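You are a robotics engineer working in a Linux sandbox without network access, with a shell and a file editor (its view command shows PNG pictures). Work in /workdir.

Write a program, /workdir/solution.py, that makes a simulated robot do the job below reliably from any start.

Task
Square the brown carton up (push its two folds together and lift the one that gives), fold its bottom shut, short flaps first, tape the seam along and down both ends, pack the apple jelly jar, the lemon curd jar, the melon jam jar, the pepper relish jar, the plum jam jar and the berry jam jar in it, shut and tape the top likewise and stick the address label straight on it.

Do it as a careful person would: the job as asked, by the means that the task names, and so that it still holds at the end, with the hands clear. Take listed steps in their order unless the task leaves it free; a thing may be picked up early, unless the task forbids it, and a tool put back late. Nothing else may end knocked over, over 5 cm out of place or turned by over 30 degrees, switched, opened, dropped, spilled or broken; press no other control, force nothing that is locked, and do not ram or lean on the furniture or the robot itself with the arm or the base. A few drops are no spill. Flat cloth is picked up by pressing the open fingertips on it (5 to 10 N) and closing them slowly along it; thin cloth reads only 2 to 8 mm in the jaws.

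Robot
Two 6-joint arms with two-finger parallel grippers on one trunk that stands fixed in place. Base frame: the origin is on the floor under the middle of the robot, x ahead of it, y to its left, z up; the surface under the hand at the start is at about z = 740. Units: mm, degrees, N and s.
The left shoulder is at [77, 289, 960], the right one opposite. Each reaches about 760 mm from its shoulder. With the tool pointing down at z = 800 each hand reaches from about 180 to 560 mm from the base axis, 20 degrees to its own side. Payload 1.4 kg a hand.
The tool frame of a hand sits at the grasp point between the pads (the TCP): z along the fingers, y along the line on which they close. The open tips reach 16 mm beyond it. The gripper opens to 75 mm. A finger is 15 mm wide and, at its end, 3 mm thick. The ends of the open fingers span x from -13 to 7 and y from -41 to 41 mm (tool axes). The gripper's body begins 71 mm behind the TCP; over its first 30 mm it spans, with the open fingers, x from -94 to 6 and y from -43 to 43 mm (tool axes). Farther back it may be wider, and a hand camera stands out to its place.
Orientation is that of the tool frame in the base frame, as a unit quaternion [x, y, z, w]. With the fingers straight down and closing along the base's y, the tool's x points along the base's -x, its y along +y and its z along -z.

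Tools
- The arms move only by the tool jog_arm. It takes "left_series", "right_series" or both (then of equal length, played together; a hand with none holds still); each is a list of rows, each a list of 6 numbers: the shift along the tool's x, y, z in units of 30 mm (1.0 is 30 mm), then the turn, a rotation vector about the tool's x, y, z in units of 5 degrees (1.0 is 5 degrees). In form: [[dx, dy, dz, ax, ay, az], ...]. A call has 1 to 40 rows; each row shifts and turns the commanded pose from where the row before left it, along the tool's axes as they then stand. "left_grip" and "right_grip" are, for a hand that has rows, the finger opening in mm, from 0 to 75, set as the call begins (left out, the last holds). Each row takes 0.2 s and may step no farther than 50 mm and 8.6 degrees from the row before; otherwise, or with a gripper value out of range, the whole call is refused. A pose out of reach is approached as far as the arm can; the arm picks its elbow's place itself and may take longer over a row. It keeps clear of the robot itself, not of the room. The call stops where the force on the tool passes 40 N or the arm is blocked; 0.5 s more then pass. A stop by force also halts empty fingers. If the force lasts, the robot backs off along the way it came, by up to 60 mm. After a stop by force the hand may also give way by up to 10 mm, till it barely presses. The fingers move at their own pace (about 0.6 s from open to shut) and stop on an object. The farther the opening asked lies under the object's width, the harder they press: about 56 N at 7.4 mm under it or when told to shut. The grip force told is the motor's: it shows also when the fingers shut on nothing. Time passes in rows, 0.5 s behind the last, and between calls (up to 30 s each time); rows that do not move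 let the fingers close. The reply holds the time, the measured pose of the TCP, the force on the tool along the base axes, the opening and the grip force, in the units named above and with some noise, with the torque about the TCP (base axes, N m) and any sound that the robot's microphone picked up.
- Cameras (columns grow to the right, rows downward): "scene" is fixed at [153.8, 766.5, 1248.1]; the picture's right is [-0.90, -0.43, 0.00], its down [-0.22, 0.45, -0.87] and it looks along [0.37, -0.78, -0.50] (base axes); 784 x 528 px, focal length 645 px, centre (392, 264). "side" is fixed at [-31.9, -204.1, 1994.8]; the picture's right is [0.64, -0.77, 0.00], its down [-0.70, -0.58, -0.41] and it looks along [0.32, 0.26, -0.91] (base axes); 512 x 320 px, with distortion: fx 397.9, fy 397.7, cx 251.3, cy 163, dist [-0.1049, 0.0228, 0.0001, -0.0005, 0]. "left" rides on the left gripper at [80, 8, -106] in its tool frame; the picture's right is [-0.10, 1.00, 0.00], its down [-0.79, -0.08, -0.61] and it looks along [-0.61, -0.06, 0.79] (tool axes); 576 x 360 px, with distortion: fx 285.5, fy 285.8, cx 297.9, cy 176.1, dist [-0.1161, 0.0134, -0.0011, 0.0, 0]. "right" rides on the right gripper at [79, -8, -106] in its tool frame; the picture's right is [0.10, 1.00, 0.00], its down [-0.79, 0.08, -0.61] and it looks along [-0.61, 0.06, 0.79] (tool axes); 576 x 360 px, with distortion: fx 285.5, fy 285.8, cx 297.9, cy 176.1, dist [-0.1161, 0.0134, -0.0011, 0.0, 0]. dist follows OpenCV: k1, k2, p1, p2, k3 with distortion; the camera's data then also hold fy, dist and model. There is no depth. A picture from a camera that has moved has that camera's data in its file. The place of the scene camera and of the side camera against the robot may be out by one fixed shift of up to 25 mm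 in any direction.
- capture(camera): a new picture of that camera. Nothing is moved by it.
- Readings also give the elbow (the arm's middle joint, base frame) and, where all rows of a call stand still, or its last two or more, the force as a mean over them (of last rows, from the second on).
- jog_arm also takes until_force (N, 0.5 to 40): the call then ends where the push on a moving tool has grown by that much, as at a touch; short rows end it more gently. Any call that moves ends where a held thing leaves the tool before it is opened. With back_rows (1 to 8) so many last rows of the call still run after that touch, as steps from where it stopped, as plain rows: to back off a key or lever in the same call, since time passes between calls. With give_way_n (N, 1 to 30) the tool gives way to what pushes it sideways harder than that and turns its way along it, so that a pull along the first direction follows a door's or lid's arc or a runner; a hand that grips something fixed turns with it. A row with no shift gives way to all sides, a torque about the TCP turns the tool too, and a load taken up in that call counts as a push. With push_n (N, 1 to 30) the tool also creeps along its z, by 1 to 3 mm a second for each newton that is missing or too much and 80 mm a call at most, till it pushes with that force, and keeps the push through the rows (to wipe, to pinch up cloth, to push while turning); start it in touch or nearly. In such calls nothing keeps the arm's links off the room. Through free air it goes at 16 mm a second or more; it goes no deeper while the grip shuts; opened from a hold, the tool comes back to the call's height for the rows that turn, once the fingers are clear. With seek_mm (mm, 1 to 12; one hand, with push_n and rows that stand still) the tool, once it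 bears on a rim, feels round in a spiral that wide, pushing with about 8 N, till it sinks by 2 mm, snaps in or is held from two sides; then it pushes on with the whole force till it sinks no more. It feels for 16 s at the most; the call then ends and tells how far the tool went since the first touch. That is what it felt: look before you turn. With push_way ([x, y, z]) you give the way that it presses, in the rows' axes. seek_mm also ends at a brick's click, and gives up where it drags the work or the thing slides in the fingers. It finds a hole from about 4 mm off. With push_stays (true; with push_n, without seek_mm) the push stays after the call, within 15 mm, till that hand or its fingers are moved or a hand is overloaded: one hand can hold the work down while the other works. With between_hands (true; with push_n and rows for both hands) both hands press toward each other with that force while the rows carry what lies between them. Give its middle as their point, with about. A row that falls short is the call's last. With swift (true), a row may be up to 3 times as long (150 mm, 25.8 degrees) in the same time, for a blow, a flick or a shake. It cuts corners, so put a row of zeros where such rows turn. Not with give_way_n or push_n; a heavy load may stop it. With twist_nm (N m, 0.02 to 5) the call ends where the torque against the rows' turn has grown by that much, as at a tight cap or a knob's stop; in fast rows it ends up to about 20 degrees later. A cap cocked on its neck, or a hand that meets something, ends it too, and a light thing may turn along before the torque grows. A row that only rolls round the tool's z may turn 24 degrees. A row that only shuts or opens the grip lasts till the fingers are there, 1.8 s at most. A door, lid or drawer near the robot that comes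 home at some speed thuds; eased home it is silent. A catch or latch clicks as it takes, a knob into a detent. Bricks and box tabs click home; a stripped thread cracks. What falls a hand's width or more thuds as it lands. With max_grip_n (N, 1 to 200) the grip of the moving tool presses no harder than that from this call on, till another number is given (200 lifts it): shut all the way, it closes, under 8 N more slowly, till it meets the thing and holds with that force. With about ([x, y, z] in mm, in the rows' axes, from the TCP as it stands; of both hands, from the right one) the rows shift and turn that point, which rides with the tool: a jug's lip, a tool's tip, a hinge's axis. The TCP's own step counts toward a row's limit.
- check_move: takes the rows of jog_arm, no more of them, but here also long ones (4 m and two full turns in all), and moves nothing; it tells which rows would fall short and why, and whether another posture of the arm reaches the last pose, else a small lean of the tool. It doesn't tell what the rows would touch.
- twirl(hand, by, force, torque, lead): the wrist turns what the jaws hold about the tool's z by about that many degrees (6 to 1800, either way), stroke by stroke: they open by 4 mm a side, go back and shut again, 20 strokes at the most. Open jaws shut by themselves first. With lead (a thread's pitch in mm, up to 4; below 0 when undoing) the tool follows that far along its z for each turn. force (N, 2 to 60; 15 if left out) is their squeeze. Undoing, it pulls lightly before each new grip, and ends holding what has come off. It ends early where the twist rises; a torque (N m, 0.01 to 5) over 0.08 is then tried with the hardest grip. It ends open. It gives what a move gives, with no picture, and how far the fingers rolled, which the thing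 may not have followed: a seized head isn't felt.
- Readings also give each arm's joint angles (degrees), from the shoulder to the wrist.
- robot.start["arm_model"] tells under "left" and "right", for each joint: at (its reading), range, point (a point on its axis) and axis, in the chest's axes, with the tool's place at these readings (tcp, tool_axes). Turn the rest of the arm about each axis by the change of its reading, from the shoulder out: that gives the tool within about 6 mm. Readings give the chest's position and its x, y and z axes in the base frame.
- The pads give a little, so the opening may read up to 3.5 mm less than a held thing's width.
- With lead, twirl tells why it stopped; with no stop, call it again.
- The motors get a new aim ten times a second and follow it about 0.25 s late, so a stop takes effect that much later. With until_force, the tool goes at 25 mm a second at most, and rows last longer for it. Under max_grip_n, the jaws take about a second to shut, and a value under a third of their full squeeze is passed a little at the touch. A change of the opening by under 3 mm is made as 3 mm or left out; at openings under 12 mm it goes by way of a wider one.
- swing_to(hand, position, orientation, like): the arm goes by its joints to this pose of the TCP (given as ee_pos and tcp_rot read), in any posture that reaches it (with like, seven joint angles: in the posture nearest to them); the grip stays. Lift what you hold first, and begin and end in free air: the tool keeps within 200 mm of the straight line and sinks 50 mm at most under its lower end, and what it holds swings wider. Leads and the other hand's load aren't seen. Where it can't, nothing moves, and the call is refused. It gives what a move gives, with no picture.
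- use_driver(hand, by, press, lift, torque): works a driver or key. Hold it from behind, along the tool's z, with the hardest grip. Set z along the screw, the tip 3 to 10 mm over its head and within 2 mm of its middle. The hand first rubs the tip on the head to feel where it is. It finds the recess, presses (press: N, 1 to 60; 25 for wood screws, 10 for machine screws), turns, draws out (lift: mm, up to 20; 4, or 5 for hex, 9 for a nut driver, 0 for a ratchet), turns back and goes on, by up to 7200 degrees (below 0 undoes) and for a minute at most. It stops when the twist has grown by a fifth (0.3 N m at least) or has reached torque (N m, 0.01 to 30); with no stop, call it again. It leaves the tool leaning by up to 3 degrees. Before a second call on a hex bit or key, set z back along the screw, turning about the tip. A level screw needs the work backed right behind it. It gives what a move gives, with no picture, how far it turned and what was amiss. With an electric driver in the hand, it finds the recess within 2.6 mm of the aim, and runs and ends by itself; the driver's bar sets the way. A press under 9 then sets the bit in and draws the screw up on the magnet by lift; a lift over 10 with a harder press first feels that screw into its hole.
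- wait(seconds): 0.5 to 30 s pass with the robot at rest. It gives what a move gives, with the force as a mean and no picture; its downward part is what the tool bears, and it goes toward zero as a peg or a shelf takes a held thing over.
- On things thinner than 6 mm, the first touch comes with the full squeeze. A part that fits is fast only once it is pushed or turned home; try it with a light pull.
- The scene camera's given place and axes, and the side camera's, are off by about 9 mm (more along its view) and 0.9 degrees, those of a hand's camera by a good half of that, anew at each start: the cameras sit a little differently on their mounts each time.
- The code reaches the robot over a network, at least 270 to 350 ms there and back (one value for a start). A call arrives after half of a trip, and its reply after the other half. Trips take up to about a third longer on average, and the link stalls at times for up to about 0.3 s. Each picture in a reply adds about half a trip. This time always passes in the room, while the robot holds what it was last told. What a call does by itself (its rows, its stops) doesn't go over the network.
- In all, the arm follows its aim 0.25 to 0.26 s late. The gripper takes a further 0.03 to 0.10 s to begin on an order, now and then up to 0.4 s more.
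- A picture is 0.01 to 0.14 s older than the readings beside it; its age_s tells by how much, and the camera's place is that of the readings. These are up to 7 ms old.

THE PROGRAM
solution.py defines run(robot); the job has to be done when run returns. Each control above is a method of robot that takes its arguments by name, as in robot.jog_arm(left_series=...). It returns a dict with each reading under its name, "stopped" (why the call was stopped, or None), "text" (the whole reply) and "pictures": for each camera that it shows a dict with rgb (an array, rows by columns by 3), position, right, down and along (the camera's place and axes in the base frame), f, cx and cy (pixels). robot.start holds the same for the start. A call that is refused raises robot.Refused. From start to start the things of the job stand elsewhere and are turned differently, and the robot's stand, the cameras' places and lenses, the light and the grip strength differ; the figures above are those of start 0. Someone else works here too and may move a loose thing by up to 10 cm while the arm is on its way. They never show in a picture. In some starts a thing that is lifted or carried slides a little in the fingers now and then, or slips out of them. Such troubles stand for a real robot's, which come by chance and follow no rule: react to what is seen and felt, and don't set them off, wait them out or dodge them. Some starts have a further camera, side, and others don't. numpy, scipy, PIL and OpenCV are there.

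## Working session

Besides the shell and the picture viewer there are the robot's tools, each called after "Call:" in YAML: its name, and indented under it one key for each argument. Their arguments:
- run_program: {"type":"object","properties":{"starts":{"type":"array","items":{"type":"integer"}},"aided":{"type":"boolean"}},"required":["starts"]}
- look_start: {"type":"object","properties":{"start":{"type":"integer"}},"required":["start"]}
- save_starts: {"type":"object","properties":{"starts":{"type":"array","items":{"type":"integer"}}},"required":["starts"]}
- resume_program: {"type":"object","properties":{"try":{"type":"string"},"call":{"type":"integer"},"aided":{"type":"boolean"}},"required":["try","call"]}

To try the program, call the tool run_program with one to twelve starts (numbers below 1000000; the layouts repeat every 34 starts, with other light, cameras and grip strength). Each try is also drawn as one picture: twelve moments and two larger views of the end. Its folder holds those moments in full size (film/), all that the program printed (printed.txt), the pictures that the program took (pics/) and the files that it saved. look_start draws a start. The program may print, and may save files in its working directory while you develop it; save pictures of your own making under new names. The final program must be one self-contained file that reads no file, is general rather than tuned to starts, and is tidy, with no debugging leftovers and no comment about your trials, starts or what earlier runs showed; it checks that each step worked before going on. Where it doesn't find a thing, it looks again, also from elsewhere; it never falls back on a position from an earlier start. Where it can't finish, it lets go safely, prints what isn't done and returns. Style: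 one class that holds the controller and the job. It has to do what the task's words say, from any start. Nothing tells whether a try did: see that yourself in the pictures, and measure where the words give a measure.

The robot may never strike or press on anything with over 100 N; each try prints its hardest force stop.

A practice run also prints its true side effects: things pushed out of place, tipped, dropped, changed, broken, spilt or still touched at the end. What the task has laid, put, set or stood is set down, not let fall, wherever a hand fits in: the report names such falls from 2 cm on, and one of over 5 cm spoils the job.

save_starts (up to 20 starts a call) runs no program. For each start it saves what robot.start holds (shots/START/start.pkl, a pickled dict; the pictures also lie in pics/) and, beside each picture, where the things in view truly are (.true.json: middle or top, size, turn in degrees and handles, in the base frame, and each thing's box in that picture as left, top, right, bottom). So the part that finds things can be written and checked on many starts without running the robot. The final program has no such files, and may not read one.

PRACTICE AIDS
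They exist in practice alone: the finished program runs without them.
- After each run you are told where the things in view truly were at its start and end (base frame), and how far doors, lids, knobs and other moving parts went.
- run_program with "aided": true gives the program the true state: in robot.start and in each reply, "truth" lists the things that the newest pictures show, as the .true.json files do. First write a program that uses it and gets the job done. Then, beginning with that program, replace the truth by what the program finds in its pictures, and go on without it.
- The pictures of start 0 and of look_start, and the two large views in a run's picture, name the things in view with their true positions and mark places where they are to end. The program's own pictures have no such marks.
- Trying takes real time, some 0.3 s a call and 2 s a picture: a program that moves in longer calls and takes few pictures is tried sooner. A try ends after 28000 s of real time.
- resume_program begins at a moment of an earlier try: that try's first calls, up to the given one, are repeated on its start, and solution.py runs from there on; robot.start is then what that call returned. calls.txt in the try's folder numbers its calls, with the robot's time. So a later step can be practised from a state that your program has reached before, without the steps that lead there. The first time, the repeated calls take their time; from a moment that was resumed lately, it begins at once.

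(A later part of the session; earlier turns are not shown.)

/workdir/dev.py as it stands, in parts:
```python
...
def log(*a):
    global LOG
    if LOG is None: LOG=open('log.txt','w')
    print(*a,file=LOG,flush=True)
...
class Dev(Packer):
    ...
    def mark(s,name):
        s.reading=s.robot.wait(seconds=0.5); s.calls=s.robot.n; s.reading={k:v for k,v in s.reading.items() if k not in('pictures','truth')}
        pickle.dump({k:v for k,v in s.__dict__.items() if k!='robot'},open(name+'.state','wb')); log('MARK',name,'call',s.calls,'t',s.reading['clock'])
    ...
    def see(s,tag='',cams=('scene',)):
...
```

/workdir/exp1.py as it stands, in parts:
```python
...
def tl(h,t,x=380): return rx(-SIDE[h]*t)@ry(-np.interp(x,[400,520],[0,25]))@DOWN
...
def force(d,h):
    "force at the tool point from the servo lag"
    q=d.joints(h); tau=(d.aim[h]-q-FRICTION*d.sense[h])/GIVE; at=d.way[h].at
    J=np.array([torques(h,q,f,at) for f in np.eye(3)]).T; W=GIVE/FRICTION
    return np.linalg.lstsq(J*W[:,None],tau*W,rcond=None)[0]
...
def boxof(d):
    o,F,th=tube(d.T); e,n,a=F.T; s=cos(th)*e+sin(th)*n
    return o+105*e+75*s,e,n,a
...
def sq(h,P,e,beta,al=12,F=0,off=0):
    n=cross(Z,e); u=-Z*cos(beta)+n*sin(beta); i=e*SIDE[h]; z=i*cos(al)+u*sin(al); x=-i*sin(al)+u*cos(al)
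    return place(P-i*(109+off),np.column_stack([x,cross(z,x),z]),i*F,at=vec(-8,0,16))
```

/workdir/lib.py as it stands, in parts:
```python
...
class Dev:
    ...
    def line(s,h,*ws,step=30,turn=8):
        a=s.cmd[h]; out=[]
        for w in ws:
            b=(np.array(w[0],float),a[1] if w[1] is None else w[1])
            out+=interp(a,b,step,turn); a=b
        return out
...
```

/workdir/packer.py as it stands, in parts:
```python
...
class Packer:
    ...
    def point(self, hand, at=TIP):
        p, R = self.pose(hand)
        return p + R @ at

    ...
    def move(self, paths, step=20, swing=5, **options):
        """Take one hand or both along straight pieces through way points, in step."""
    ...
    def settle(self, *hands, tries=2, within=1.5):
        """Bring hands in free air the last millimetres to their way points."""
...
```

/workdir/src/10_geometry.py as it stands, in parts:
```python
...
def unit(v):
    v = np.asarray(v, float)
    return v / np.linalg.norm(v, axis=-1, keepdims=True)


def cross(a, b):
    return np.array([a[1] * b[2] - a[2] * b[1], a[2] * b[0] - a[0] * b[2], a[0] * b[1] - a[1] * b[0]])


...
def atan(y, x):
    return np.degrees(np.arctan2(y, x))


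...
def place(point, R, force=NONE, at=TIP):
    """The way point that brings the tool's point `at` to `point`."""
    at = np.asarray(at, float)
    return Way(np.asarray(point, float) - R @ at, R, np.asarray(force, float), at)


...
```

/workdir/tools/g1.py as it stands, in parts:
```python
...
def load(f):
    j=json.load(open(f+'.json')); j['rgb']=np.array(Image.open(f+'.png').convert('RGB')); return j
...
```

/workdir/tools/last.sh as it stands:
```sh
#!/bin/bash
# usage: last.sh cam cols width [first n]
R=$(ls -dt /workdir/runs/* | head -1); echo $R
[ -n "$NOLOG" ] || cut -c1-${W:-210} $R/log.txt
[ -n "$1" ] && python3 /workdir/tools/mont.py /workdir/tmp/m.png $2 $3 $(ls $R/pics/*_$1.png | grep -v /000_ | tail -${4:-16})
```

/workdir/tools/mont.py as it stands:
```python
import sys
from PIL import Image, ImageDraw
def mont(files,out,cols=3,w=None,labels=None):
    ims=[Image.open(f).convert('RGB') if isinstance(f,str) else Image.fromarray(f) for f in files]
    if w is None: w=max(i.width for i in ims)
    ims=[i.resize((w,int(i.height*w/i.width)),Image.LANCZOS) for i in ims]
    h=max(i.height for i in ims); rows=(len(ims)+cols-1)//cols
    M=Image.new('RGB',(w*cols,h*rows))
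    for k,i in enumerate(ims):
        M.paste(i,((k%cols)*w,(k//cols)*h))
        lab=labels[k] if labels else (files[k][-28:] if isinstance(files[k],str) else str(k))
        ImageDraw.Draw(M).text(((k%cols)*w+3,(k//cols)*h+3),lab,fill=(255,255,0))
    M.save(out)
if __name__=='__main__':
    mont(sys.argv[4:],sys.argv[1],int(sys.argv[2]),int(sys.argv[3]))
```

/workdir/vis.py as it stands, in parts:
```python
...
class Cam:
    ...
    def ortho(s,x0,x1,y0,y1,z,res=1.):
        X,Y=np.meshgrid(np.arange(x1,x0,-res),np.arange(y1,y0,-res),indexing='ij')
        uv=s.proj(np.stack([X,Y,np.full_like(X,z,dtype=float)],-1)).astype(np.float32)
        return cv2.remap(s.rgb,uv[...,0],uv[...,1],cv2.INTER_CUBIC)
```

Call:
resume_program:
  try: "065_start0"
  call: 488
  aided: true

```text
start 0: the program ran to its end; ended at 909 s after 36 calls; force stops 0; side effects: none; picture: runs/069_start0/film.png
truly, at the start (base frame, mm): brown carton middle [380.0, 230.0, 742.0], turned -90.0 degrees; apple jelly jar middle [265.0, -85.0, 761.0], turned -99.0 degrees; brown carton inside top [335.0, 230.0, 818.0], turned -90.0 degrees; lemon curd jar middle [234.0, -181.0, 761.0], turned -174.0 degrees; melon jam jar middle [347.0, -85.0, 761.0], turned -81.0 degrees; pepper relish jar middle [356.0, -225.0, 761.0], turned -9.0 degrees; plum jam jar middle [450.0, -66.0, 761.0], turned -143.0 degrees; berry jam jar middle [552.0, 11.0, 761.0], turned 52.0 degrees; address label middle [550.0, -160.0, 815.0], turned -90.0 degrees; brown carton back bottom flap middle [291.0, 80.0, 751.0], turned to 0.0 degrees (shut 90.0, open 0.0); brown carton back wall middle [380.0, 80.0, 751.0], turned to 178.0 degrees (shut 90.0, open 0.0); brown carton right bottom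 flap middle [295.0, 50.0, 744.0], turned to -0.0 degrees (shut 90.0, open 0.0); brown carton right wall middle [380.0, 50.0, 744.0], turned to 2.0 degrees (shut 90.0, open 0.0); brown carton front bottom flap middle [291.0, 230.0, 742.0], turned to 0.0 degrees (shut 90.0, open 0.0); brown carton back top flap middle [469.0, 80.0, 751.0], turned to 0.0 degrees (shut 90.0, open 0.0); brown carton left bottom flap middle [295.0, 260.0, 748.0], turned to 0.0 degrees (shut 90.0, open 0.0)
truly, at the end (base frame, mm): brown carton middle [511.0, -3.0, 866.0], turned -92.0 degrees; apple jelly jar middle [265.0, -85.0, 761.0], turned -99.0 degrees; lemon curd jar middle [234.0, -181.0, 761.0], turned -174.0 degrees; melon jam jar middle [355.0, -401.0, 761.0], turned -136.0 degrees; pepper relish jar middle [356.0, -225.0, 761.0], turned -9.0 degrees; address label middle [550.0, -159.0, 815.0], turned -90.0 degrees; brown carton left wall middle [450.0, 103.0, 825.0], turned to 87.4 degrees (shut 90.0, open 0.0); brown carton right wall middle [442.0, -110.0, 825.0], turned to 87.4 degrees (shut 90.0, open 0.0); brown carton left top flap middle [405.0, 105.0, 896.0], turned to -0.1 degrees (shut 90.0, open 0.0); brown carton right top flap middle [397.0, -108.0, 897.0], turned to 0.7 degrees (shut 90.0, open 0.0); brown carton right bottom flap middle [467.0, -73.0, 784.0], turned to 89.7 degrees (shut 90.0, open 0.0); brown carton left bottom flap middle [475.0, 64.0, 786.0], turned to 89.7 degrees (shut 90.0, open 0.0); label feeder middle [576.0, -159.0, 777.0], turned -90.0 degrees; brown carton front bottom flap middle [506.0, -3.0, 802.0], turned to 89.8 degrees (shut 90.0, open 0.0); brown carton back bottom flap middle [441.0, -7.0, 761.0], turned to 89.4 degrees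 (shut 90.0, open 0.0); brown carton back wall middle [381.0, -4.0, 784.0], turned to 92.6 degrees (shut 90.0, open 0.0)
truly, parts that move: brown carton back bottom flap turns from 90 (shut) to 0 (open) degrees: 0 at the start, 0 to 89.7 on the way, 89.4 at the end; brown carton back wall turns from 90 (shut) to 0 (open) degrees: 178 at the start, 92.6 to 178 on the way, 92.6 at the end; brown carton right bottom flap turns from 90 (shut) to 0 (open) degrees: -0 at the start, -0 to 89.7 on the way, 89.7 at the end; brown carton right wall turns from 90 (shut) to 0 (open) degrees: 2 at the start, 2 to 87.4 on the way, 87.4 at the end; brown carton front bottom flap turns from 90 (shut) to 0 (open) degrees: 0 at the start, 0 to 89.9 on the way, 89.8 at the end; brown carton back top flap turns from 90 (shut) to 0 (open) degrees: 0 at the start, 0 to 0 on the way, 0 at the end; brown carton left bottom flap turns from 90 (shut) to 0 (open) degrees: 0 at the start, 0 to 89.7 on the way, 89.7 at the end; brown carton left wall turns from 90 (shut) to 0 (open) degrees: 87.4 at the start, 87.4 to 87.4 on the way, 87.4 at the end
```

```bash
cd /workdir; W=190 tools/last.sh scene 4 390 12 | sed 's/array//g; s/np.float64//g; s/ [a-z]*bf=-*[0-9]*//g; s/ [a-z]w=[0-9]*//g'
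```

```text
/workdir/runs/069_start0
resumed 065_start0/flip0 drift [([0.1, 0.2, 0.2]), ([0.2, 0.1, 0. ])]
T look root=[336.0, -1.0, 866.0] yaw=-88.0 tilt=90 ltf=-0 rtf=1
[413.1  -1.5 866. ] [ 0. -1.  0.] [0. 0. 1.]
T squeeze root=[341.0, -5.0, 868.0] yaw=-87.0 tilt=90 ltf=-0 rtf=1
[(([  1. , 111.4,  -4.3]), ([  2. , -11. ,  -0.8])), (([   9.7, -113.1,    1.3]), ([-0.6,  8.1, -1. ]))]
T up root=[339.0, -4.0, 879.0] yaw=-87.0 tilt=91 ltf=-0 rtf=1
T 0.5 root=[378.0, 0.0, 951.0] yaw=-89.0 tilt=134 ltf=-0 rtf=1
[(([415.9, 110.7, 894.9]), ([ 0.3, -8. ,  1.9])), (([ 430.6, -113.4,  908.2]), ([-2.9,  4.9,  1.4]))]
T 1.0 root=[439.0, -1.0, 909.0] yaw=-90.0 tilt=178 ltf=-0 rtf=1
[(([434.6, 109.3, 839.6]), ([ 1.8, -7.8,  1.2])), (([ 445.6, -115.5,  842.3]), ([-1.3,  7.1,  2.4]))]
T down root=[443.0, -2.0, 898.0] yaw=-90.0 tilt=177 ltf=-0 rtf=1
T free root=[443.0, -2.0, 895.0] yaw=-92.0 tilt=180 ltf=-0 rtf=1
MARK flip1 call 506 t 875.4
T look root=[443.0, -2.0, 895.0] yaw=-92.0 tilt=180 ftf=-0 ltf=-0 rtf=1
[442.3  -5.1 818.7] [-0. -1.  0.] [ 1. -0. -0.]
T squeeze root=[445.0, -3.0, 897.0] yaw=-93.0 tilt=179 ftf=-0 ltf=-0 rtf=1
[(([ 10.4, 113.2,   0.7]), ([  0.7, -11.3,  -0.7])), (([   5.1, -111.9,   -0.1]), ([ 0. ,  7.5, -0.8]))]
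T up root=[442.0, -4.0, 901.0] yaw=-95.0 tilt=178 ftf=-0 ltf=-0 rtf=1
T 0.5 root=[500.0, -3.0, 902.0] yaw=-95.0 tilt=135 ftf=-0 ltf=-0 rtf=1
[(([436.1, 109.6, 850.7]), ([-0.2, -8.3,  1.8])), (([ 436. , -114. ,  860.7]), ([-1.6,  5.7,  0.9]))]
T 1.0 root=[515.0, 1.0, 857.0] yaw=-91.0 tilt=113 ltf=-0 rtf=1
[(([430.5, 109.9, 820.1]), ([ 2.4, -8.6,  0.9])), (([ 449.9, -111.2,  853.2]), ([-1.7,  8.4, -2.9]))]
T down root=[516.0, 1.0, 858.0] yaw=-91.0 tilt=113 ltf=-0 rtf=1
T free root=[511.0, -3.0, 866.0] yaw=-92.0 tilt=122 ltf=-0 rtf=1
MARK flip2 call 524 t 909.2
```

View /workdir/tmp/m.png

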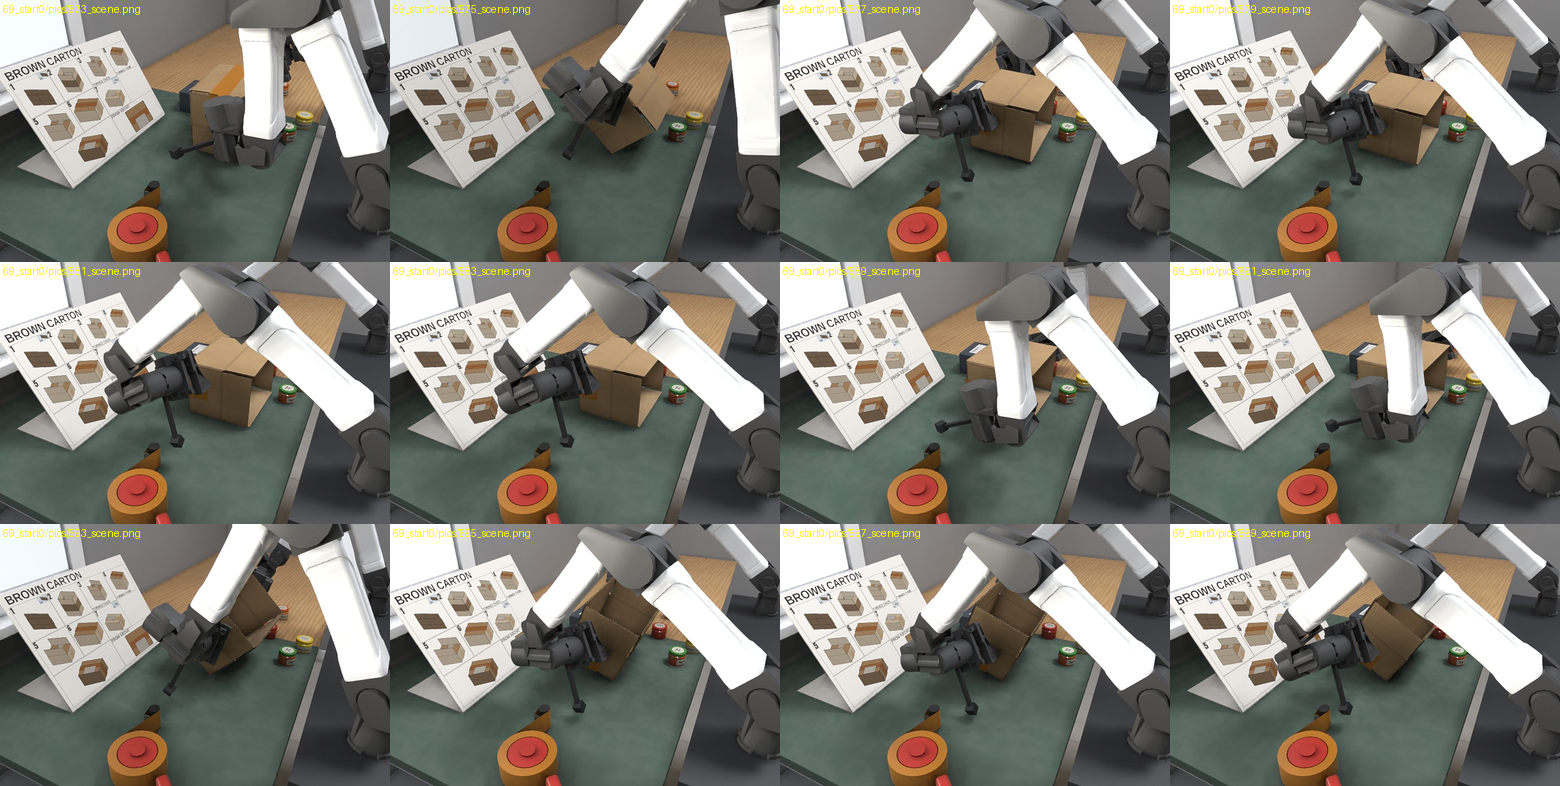

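```bash
cd /workdir; ls tools; python3 -c "
import pickle; T=pickle.load(open('tmp/truth.pkl','rb')); print(type(T)); 
for k,v in (T[0].items() if isinstance(T[0],dict) else []): print(k,v)" | cut -c1-260
```

```text
brief.sh
cal1.py
cal2.py
cal3.py
crop.py
g1.py
j1.py
last.sh
mont.py
o1.py
s1.py
s2.py
t1.py
<class 'dict'>
brown carton {'name': 'brown carton', 'centre': [380.0, 230.0, 742.0], 'size': [210.0, 101.0, 4.0], 'yaw': -90.0, 'tilt': 0, 'foot_top_z': [740.0, 743.0]}
apple jelly jar {'name': 'apple jelly jar', 'centre': [265.0, -85.0, 761.0], 'size': [51.0, 51.0, 43.0], 'yaw': -99.0, 'tilt': 0, 'foot_top_z': [740.0, 783.0], 'box': [88, 6, 154, 65]}
brown carton inside {'name': 'brown carton inside', 'top': [335.0, 230.0, 818.0], 'size': [198.0, 138.0], 'yaw': -90.0}
lemon curd jar {'name': 'lemon curd jar', 'centre': [234.0, -181.0, 761.0], 'size': [51.0, 51.0, 43.0], 'yaw': -174.0, 'tilt': 0, 'foot_top_z': [740.0, 783.0], 'box': [5, -4, 76, 57]}
melon jam jar {'name': 'melon jam jar', 'centre': [347.0, -85.0, 761.0], 'size': [51.0, 51.0, 43.0], 'yaw': -81.0, 'tilt': 0, 'foot_top_z': [740.0, 783.0], 'box': [122, 77, 177, 129]}
pepper relish jar {'name': 'pepper relish jar', 'centre': [356.0, -225.0, 761.0], 'size': [51.0, 51.0, 43.0], 'yaw': -9.0, 'tilt': 0, 'foot_top_z': [740.0, 783.0], 'box': [36, 101, 89, 150]}
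plum jam jar {'name': 'plum jam jar', 'centre': [450.0, -66.0, 761.0], 'size': [51.0, 51.0, 43.0], 'yaw': -143.0, 'tilt': 0, 'foot_top_z': [740.0, 783.0], 'box': [170, 146, 211, 190]}
berry jam jar {'name': 'berry jam jar', 'centre': [552.0, 11.0, 761.0], 'size': [51.0, 51.0, 43.0], 'yaw': 52.0, 'tilt': 0, 'foot_top_z': [740.0, 783.0], 'box': [242, 195, 276, 234]}
address label {'name': 'address label', 'centre': [550.0, -160.0, 815.0], 'size': [76.0, 114.0, 0.0], 'yaw': -90.0, 'tilt': 0, 'foot_top_z': [814.0, 816.0], 'box': [109, 218, 155, 249]}
brown carton back bottom flap {'name': 'brown carton back bottom flap', 'centre': [291.0, 80.0, 751.0], 'handles': [[261.0, 46.0, 751.0]], 'moves': 'turns', 'axis': [0.0, -1.0, 0.0], 'pivot': [329.0, 80.0, 751.0], 'now': 0.0, 'shut_open': [90.0, 0.0], 'box': [
brown carton back wall {'name': 'brown carton back wall', 'centre': [380.0, 80.0, 751.0], 'moves': 'turns', 'axis': [-1.0, 0.0, 0.0], 'pivot': [380.0, -25.0, 749.0], 'now': 178.0, 'shut_open': [90.0, 0.0], 'box': [191, 53, 372, 150]}
brown carton right bottom flap {'name': 'brown carton right bottom flap', 'centre': [295.0, 50.0, 744.0], 'handles': [[265.0, 74.0, 744.0]], 'moves': 'turns', 'axis': [0.0, 1.0, -0.03], 'pivot': [333.0, 50.0, 744.0], 'now': -0.0, 'shut_open': [90.0, 0.0]}
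brown carton right wall {'name': 'brown carton right wall', 'centre': [380.0, 50.0, 744.0], 'moves': 'turns', 'axis': [-1.0, 0.0, 0.0], 'pivot': [380.0, 125.0, 743.0], 'now': 2.0, 'shut_open': [90.0, 0.0]}
brown carton front bottom flap {'name': 'brown carton front bottom flap', 'centre': [291.0, 230.0, 742.0], 'handles': [[261.0, 264.0, 742.0]], 'moves': 'turns', 'axis': [0.0, 1.0, 0.0], 'pivot': [329.0, 230.0, 742.0], 'now': 0.0, 'shut_open': [90.0, 0.0], 'box
brown carton back top flap {'name': 'brown carton back top flap', 'centre': [469.0, 80.0, 751.0], 'handles': [[499.0, 80.0, 751.0]], 'moves': 'turns', 'axis': [0.0, 1.0, 0.0], 'pivot': [431.0, 80.0, 751.0], 'now': 0.0, 'shut_open': [90.0, 0.0], 'box': [223, 13
brown carton left bottom flap {'name': 'brown carton left bottom flap', 'centre': [295.0, 260.0, 748.0], 'handles': [[265.0, 236.0, 749.0]], 'moves': 'turns', 'axis': [0.0, -1.0, 0.03], 'pivot': [333.0, 260.0, 748.0], 'now': 0.0, 'shut_open': [90.0, 0.0], 'box
```

```bash
cd /workdir
cat > tools/maps.py <<'E'
import pickle,cv2,numpy as np,sys
T=pickle.load(open('/workdir/tmp/truth.pkl','rb')); S=.21
def px(p): return (int((620-p[1])*S),int((900-p[0])*S))
def rect(im,c,sz,yaw,col,th=1):
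    a=np.radians(yaw); u=np.array([np.cos(a),np.sin(a)]); v=np.array([-u[1],u[0]])
    cv2.polylines(im,[np.array([px(np.array(c[:2])+i*u*sz[0]/2+j*v*sz[1]/2) for i,j in((1,1),(1,-1),(-1,-1),(-1,1))])],True,col,th,cv2.LINE_AA)
ims=[]; names=set()
for s in range(34):
    im=np.full((int(800*S),int(1220*S),3),255,np.uint8); t=T[s]; names|=set(t)
    for x in range(200,900,100): cv2.line(im,px((x,620)),px((x,-600)),(225,225,225) if x!=400 else (170,170,170))
    for y in range(-600,700,100): cv2.line(im,px((100,y)),px((900,y)),(225,225,225) if y else (170,170,170))
    for k,v in t.items():
        if 'jar' in k: cv2.circle(im,px(v['centre']),int(26*S),(0,0,220),-1,cv2.LINE_AA)
        elif k=='brown carton':
            a=np.radians(v['yaw']); u=np.array([np.cos(a),np.sin(a)]); c=np.array(v['centre'][:2])+75*u; rect(im,c,(360,252),v['yaw'],(40,100,170),2)
            w=np.array([u[1],-u[0]]); cv2.line(im,px(c),px(c+w*110),(40,100,170),2)
        elif 'carton' in k and 'leaflet' not in k: pass
        elif 'size' in v: rect(im,v['centre'],v['size'],v['yaw'],(0,150,0) if 'gun' in k else (200,0,0) if 'label' in k else (0,0,0))
    cv2.putText(im,str(s),(2,14),0,.5,(0,0,0),1); cv2.rectangle(im,(0,0),(im.shape[1]-1,im.shape[0]-1),(0,0,0)); ims.append(im)
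ims+=[ims[0]*0+255]*2
cv2.imwrite('/workdir/tmp/m.png',np.vstack([np.hstack(ims[i:i+6]) for i in range(0,36,6)])); print([n for n in names if 'brown carton' not in n or 'leaf' in n])
print([(s,T[s]['label feeder']['size']) for s in range(34) if 'label feeder' in T[s]][:3])
E
python3 tools/maps.py
```

```text
['melon jam jar', 'apple jelly jar', 'label feeder', 'pepper relish jar', 'address label', 'plum jam jar', 'berry jam jar', 'lemon curd jar']
[(4, [120.0, 118.0, 75.0]), (32, [120.0, 118.0, 75.0])]
```

View /workdir/tmp/m.png

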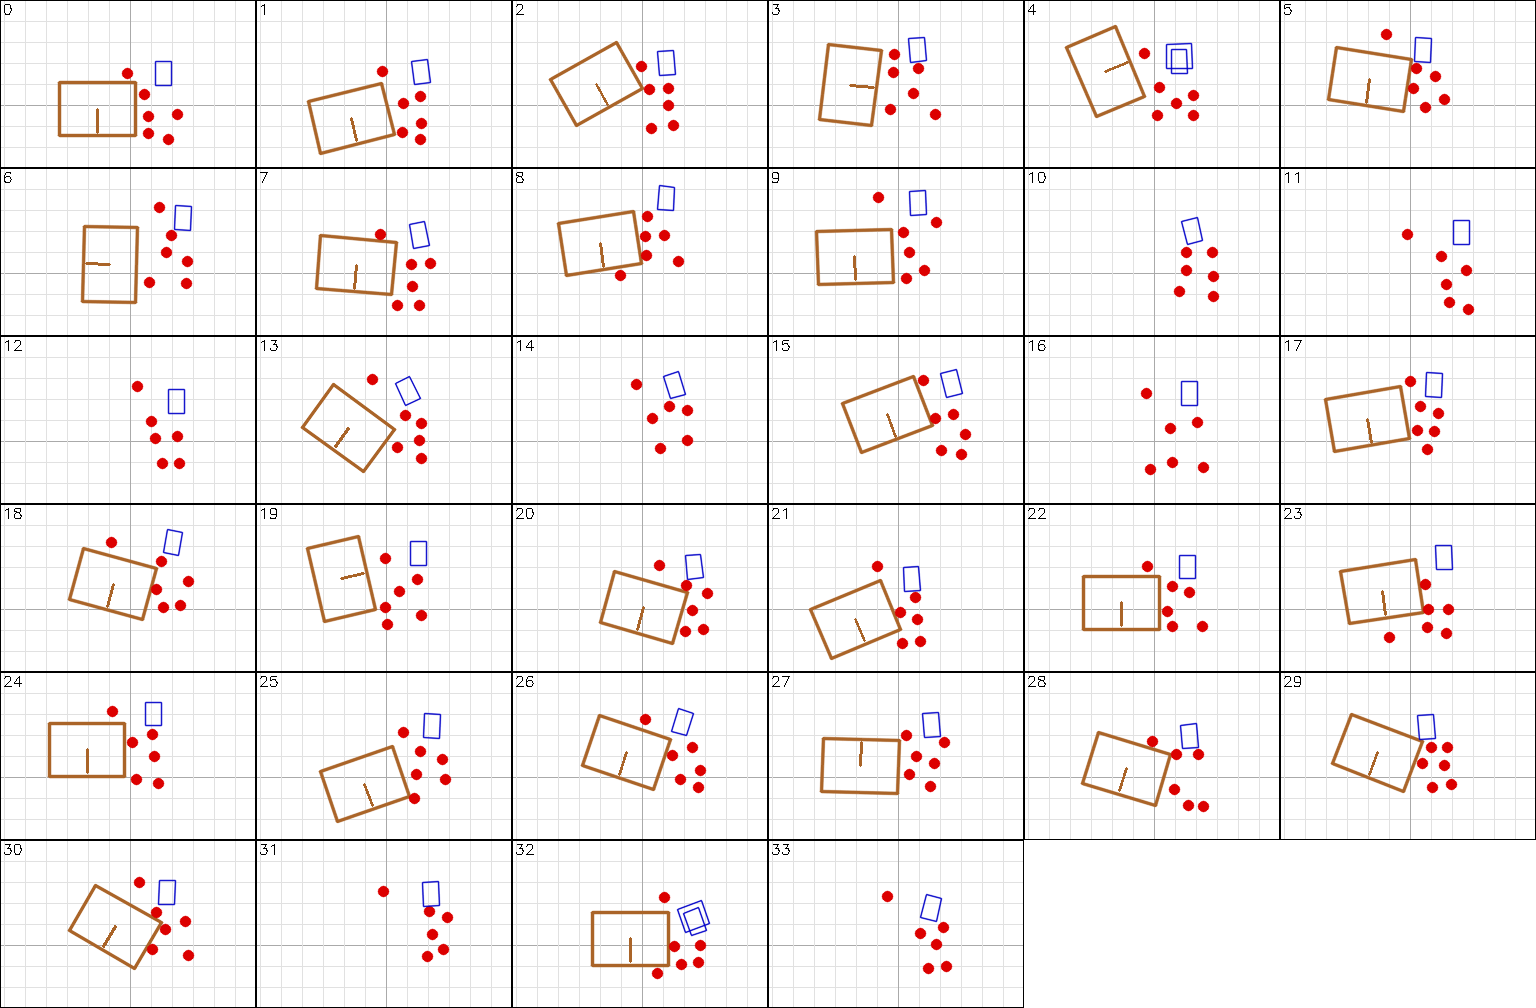

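```bash
cd /workdir; cat vis.py | head -70; cat tools/o1.py | head -40; ls shots/0 shots/0/pics
```

```text
import numpy as np, cv2
from scipy.spatial.transform import Rotation as Rot
from scipy import ndimage as ndi
from scipy.optimize import least_squares
class Cam:
    def __init__(s,pic):
        s.rgb=np.asarray(pic['rgb']); s.p=np.array(pic['position'],float)
        s.R=Rot.from_matrix(np.column_stack([pic['right'],pic['down'],pic['along']])).as_matrix()
        s.f=np.array([pic['f'],pic.get('fy',pic['f'])]); s.c=np.array([pic['cx'],pic['cy']],float)
        s.k=np.array(pic.get('dist',np.zeros(5)),float)
    def moved(s,x):
        import copy; c=copy.copy(s); c.p=s.p+x[:3]; c.R=Rot.from_rotvec(np.radians(x[3:6])).as_matrix()@s.R; return c
    def proj(s,P):
        X=(np.asarray(P,float)-s.p)@s.R; z=np.maximum(X[...,2],1e-3); x=X[...,0]/z; y=X[...,1]/z
        r=np.minimum(x*x+y*y,3.0); k=s.k; g=1+k[0]*r+k[1]*r*r+k[4]*r**3
        return np.stack([x*g+2*k[2]*x*y+k[3]*(r+2*x*x),y*g+k[2]*(r+2*y*y)+2*k[3]*x*y],-1)*s.f+s.c
    def ray(s,uv):
        uv=np.asarray(uv,float); K=np.array([[s.f[0],0,s.c[0]],[0,s.f[1],s.c[1]],[0,0,1]])
        n=cv2.undistortPointsIter(uv.reshape(-1,1,2),K,s.k,None,None,(3,30,1e-6)).reshape(uv.shape)
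        return np.concatenate([n,np.ones(n.shape[:-1]+(1,))],-1)@s.R.T
    def onplane(s,uv,z):
        d=s.ray(uv); return s.p+d*((z-s.p[2])/d[...,2])[...,None]
    def ortho(s,x0,x1,y0,y1,z,res=1.):
        X,Y=np.meshgrid(np.arange(x1,x0,-res),np.arange(y1,y0,-res),indexing='ij')
        uv=s.proj(np.stack([X,Y,np.full_like(X,z,dtype=float)],-1)).astype(np.float32)
        return cv2.remap(s.rgb,uv[...,0],uv[...,1],cv2.INTER_CUBIC)
import sys; sys.path.insert(0,'/workdir'); sys.path.insert(0,'/workdir/tools')
from lib import *; from vis import *; from mont import mont
ims=[]
for s in range(34):
    st=pickle.load(open(f'shots/{s}/start.pkl','rb')); c=Cam(st['pictures']['side'])
    im=c.ortho(150,900,-350,650,755,3.).copy()
    for y in range(-200,601,200): cv2.line(im,(int((650-y)/3),0),(int((650-y)/3),250),(255,255,0) if y==0 else (200,200,200),1)
    for x in range(200,801,200): cv2.line(im,(0,int((900-x)/3)),(340,int((900-x)/3)),(255,255,0) if x==400 else (200,200,200),1)
    ims.append(im)
mont(ims,'tmp/m.png',6,333)
shots/0:
pics
start.pkl

shots/0/pics:
000_left.json
000_left.png
000_left.true.json
000_right.json
000_right.png
000_right.true.json
000_scene.json
000_scene.png
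000_scene.true.json
000_side.json
000_side.png
000_side.true.json
```

```bash
cd /workdir; cat > tools/o2.py <<'E'
import sys,pickle; sys.path.insert(0,'/workdir'); sys.path.insert(0,'/workdir/tools')
from vis import *; from mont import mont
ims=[]
for s in range(34):
    st=pickle.load(open(f'shots/{s}/start.pkl','rb')); P=st['pictures']; c=Cam(P.get('side',P['scene']))
    im=c.ortho(100,900,-550,700,745,4.).copy()
    for y in range(-400,601,200): cv2.line(im,(int((700-y)/4),0),(int((700-y)/4),250),(255,255,0) if y==0 else (200,200,200),1)
    for x in range(200,801,200): cv2.line(im,(0,int((900-x)/4)),(340,int((900-x)/4)),(255,255,0) if x==400 else (200,200,200),1)
    cv2.putText(im,str(s),(2,14),0,.5,(255,0,0),2); ims.append(im)
ims+=[ims[0]*0]
cv2.imwrite('tmp/m.png',np.vstack([np.hstack(ims[i:i+5]) for i in range(0,35,5)])[...,::-1])
print(sum('side' in pickle.load(open(f'shots/{s}/start.pkl','rb'))['pictures'] for s in range(34)))
E
python3 tools/o2.py
```

```text
34
```

View /workdir/tmp/m.png

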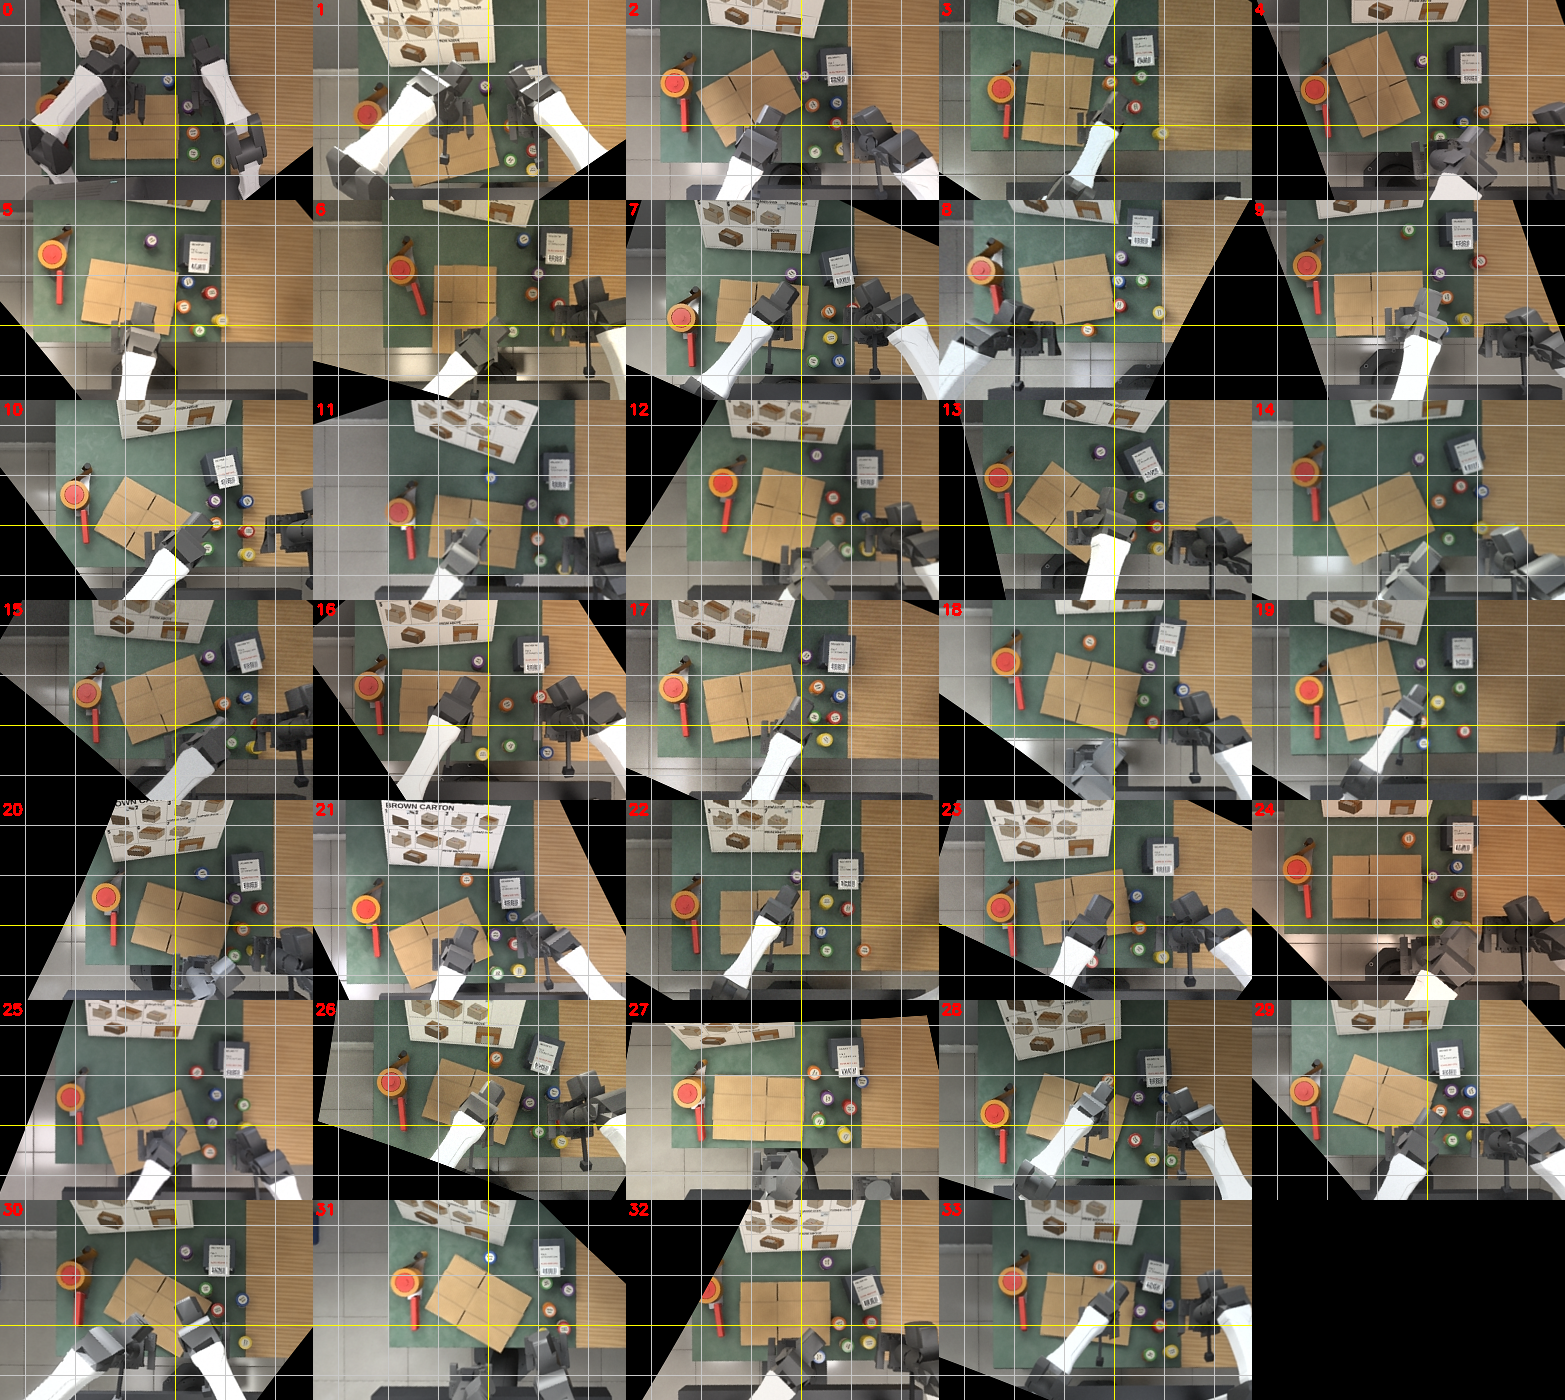

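```bash
cd /workdir; cat > solution.py <<'E'
import sys; sys.path.insert(0,'/workdir')
from exp1 import *
@safe
def run(robot):
    d=Dev(robot,'069_start0/flip1')
    for k,(b0,b1) in ((1,(58,-32)),):
        d.see('look',('scene','side')); c,e,n,a=boxof(d); e=unit(e*[1,1,0]); log(c,e,a)
        P=c-n*15 if k==0 else c-a*22
        pts=np.array([c+n*i*77+a*j for i in(-1,1) for j in(53.5,-126.5)])-P; m=cross(Z,e); pts=np.column_stack([pts@m,pts[:,2]])
        d.move({h:[sq(h,P+Z*20,e,b0/2,off=35),sq(h,P,e,b0,off=20)] for h in HANDS},grip={L:50,R:50}); d.settle(L,R)
        d.move({h:[sq(h,P,e,b0,off=5),sq(h,P,e,b0,F=8,off=1)] for h in HANDS},step=4); d.see('squeeze'); log([(d.point(h)-P,force(d,h)) for h in HANDS])
        Q=vec(400,50,0)
        def at(t,up,F=8,off=1):
            s=min(1,2*t); az=atan(e[1],e[0])*(1-s)-90*s; M=P*(1-s)+Q*s; M[2]=740+up-(pts[:,1]*cos(90*t)-pts[:,0]*sin(90*t)).min()
            return {h:[sq(h,M,rz(az)[:,0],b0+(b1-b0)*t,F=F,off=off)] for h in HANDS}
        def seq(*l): return {h:sum((x[h] for x in l),[]) for h in HANDS}
        d.move(at(0,12),step=6); d.see('up')
        for t0 in (0,.5):
            d.move(seq(*[at(t,12) for t in np.arange(.1,.55,.1)+t0]),step=8,swing=3); d.see(t0+.5); log([(d.point(h),force(d,h)) for h in HANDS])
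        d.move(at(1,-3),step=4); d.see('down')
        d.move(seq(at(1,-2,0,4),at(1,0,0,20),at(1,60,0,40)),step=8); d.see('free')
        d.move({h:[place([380,50+SIDE[h]*260,960],tl(h,10))] for h in HANDS}); d.see('up',('scene','side')); d.mark(f'flip{k+1}')
E
```

```text
(no output)
```

Call:
resume_program:
  try: "069_start0"
  call: 506
  aided: true

```text
start 0: the program ran to its end; ended at 915 s after 21 calls; force stops 0; side effects: none; picture: runs/070_start0/film.png
truly, at the start (base frame, mm): brown carton middle [380.0, 230.0, 742.0], turned -90.0 degrees; apple jelly jar middle [265.0, -85.0, 761.0], turned -99.0 degrees; brown carton inside top [335.0, 230.0, 818.0], turned -90.0 degrees; lemon curd jar middle [234.0, -181.0, 761.0], turned -174.0 degrees; melon jam jar middle [347.0, -85.0, 761.0], turned -81.0 degrees; pepper relish jar middle [356.0, -225.0, 761.0], turned -9.0 degrees; plum jam jar middle [450.0, -66.0, 761.0], turned -143.0 degrees; berry jam jar middle [552.0, 11.0, 761.0], turned 52.0 degrees; address label middle [550.0, -160.0, 815.0], turned -90.0 degrees; brown carton back bottom flap middle [291.0, 80.0, 751.0], turned to 0.0 degrees (shut 90.0, open 0.0); brown carton back wall middle [380.0, 80.0, 751.0], turned to 178.0 degrees (shut 90.0, open 0.0); brown carton right bottom flap middle [295.0, 50.0, 744.0], turned to -0.0 degrees (shut 90.0, open 0.0); brown carton right wall middle [380.0, 50.0, 744.0], turned to 2.0 degrees (shut 90.0, open 0.0); brown carton front bottom flap middle [291.0, 230.0, 742.0], turned to 0.0 degrees (shut 90.0, open 0.0); brown carton back top flap middle [469.0, 80.0, 751.0], turned to 0.0 degrees (shut 90.0, open 0.0); brown carton left bottom flap middle [295.0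, 260.0, 748.0], turned to 0.0 degrees (shut 90.0, open 0.0)
truly, at the end (base frame, mm): brown carton middle [479.0, 48.0, 792.0], turned -92.0 degrees; apple jelly jar middle [265.0, -85.0, 761.0], turned -99.0 degrees; brown carton inside top [402.0, 51.0, 749.0], turned -92.0 degrees; lemon curd jar middle [234.0, -181.0, 761.0], turned -174.0 degrees; melon jam jar middle [355.0, -401.0, 761.0], turned -136.0 degrees; pepper relish jar middle [340.0, -231.0, 761.0], turned -11.0 degrees; plum jam jar middle [454.0, -405.0, 761.0], turned 171.0 degrees; berry jam jar middle [556.0, -376.0, 761.0], turned 9.0 degrees; address label middle [550.0, -159.0, 815.0], turned -90.0 degrees; brown carton left top flap middle [407.0, 154.0, 878.0], turned to -0.1 degrees (shut 90.0, open 0.0); brown carton right top flap middle [399.0, -59.0, 878.0], turned to 0.7 degrees (shut 90.0, open 0.0); brown carton left wall middle [406.0, 154.0, 793.0], turned to 87.4 degrees (shut 90.0, open 0.0); brown carton right wall middle [398.0, -59.0, 793.0], turned to 87.4 degrees (shut 90.0, open 0.0); red tape gun middle [393.0, 455.0, 769.0], turned -42.0 degrees; brown carton back top flap middle [327.0, 47.0, 883.0], turned to 1.2 degrees (shut 90.0, open 0.0); brown carton front top flap middle [480.0, 48.0, 881.0], turned to -0.0 degrees (shut 90.0, open 0.0)
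truly, parts that move: brown carton back bottom flap turns from 90 (shut) to 0 (open) degrees: 0 at the start, 0 to 89.7 on the way, 89.5 at the end; brown carton back wall turns from 90 (shut) to 0 (open) degrees: 178 at the start, 92.6 to 178 on the way, 92.6 at the end; brown carton right bottom flap turns from 90 (shut) to 0 (open) degrees: -0 at the start, -0 to 89.7 on the way, 89.7 at the end; brown carton right wall turns from 90 (shut) to 0 (open) degrees: 2 at the start, 2 to 87.4 on the way, 87.4 at the end; brown carton front bottom flap turns from 90 (shut) to 0 (open) degrees: 0 at the start, 0 to 89.9 on the way, 89.8 at the end; brown carton back top flap turns from 90 (shut) to 0 (open) degrees: 0 at the start, 0 to 1.3 on the way, 1.2 at the end; brown carton left bottom flap turns from 90 (shut) to 0 (open) degrees: 0 at the start, 0 to 89.7 on the way, 89.7 at the end; brown carton left wall turns from 90 (shut) to 0 (open) degrees: 87.4 at the start, 87.4 to 87.4 on the way, 87.4 at the end
```

```bash
cd /workdir; W=190 tools/last.sh scene 4 390 8 | sed 's/array//g; s/np.float64//g; s/ [a-z]*bf=-*[0-9]*//g; s/ [a-z]w=[0-9]*//g'
```

```text
/workdir/runs/070_start0
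resumed 069_start0/flip1 drift [([0., 0., 0.]), ([ 0. , -0.2,  0. ])]
T look root=[443.0, -2.0, 895.0] yaw=-92.0 tilt=180 ftf=-0 ltf=-0 rtf=1
[442.3  -5.1 818.7] [-0. -1.  0.] [ 1. -0. -0.]
T squeeze root=[445.0, -2.0, 896.0] yaw=-94.0 tilt=180 btf=1 ltf=-0 rtf=1
[(([ 12.4, 113.9,  -1.4]), ([  0.1, -11. ,  -1.1])), (([  -4.4, -109.9,   -3.1]), ([ 0.1,  6.5, -0.3]))]
T up root=[446.0, -3.0, 901.0] yaw=-94.0 tilt=178 btf=1 ltf=-0 rtf=1
T 0.5 root=[473.0, 51.0, 901.0] yaw=-93.0 tilt=136 btf=1 ltf=-0 rtf=1
[(([406.3, 162.4, 851.4]), ([-0.3, -8.2,  1.3])), (([403.2, -61. , 858.5]), ([-0.7,  5.9,  0.4]))]
T 1.0 root=[480.0, 49.0, 812.0] yaw=-91.0 tilt=93 btf=1 ltf=-0 rtf=1
[(([400.8, 162. , 818.8]), ([-0.7, -8.6,  1.3])), (([405.4, -61.3, 829.5]), ([-3.8,  4.2, -0.5]))]
T down root=[480.0, 48.0, 800.0] yaw=-91.0 tilt=91 btf=1 ltf=-0 rtf=1
   UNREACH left [397.6 203.8 834.5] [  -8.3   55.4   88.    89.4   17.6 -111.9] -1
T free root=[479.0, 48.0, 792.0] yaw=-92.0 tilt=89 btf=1 ftf=-0 ltf=-0 rtf=1
   UNREACH left [396.  222.  877.7] [ -10.9   45.9   90.4   89.1   20.  -102.8] -1
T up root=[479.0, 48.0, 792.0] yaw=-92.0 tilt=89 btf=1 ftf=-0 ltf=-0 rtf=1
MARK flip2 call 527 t 915.0
```

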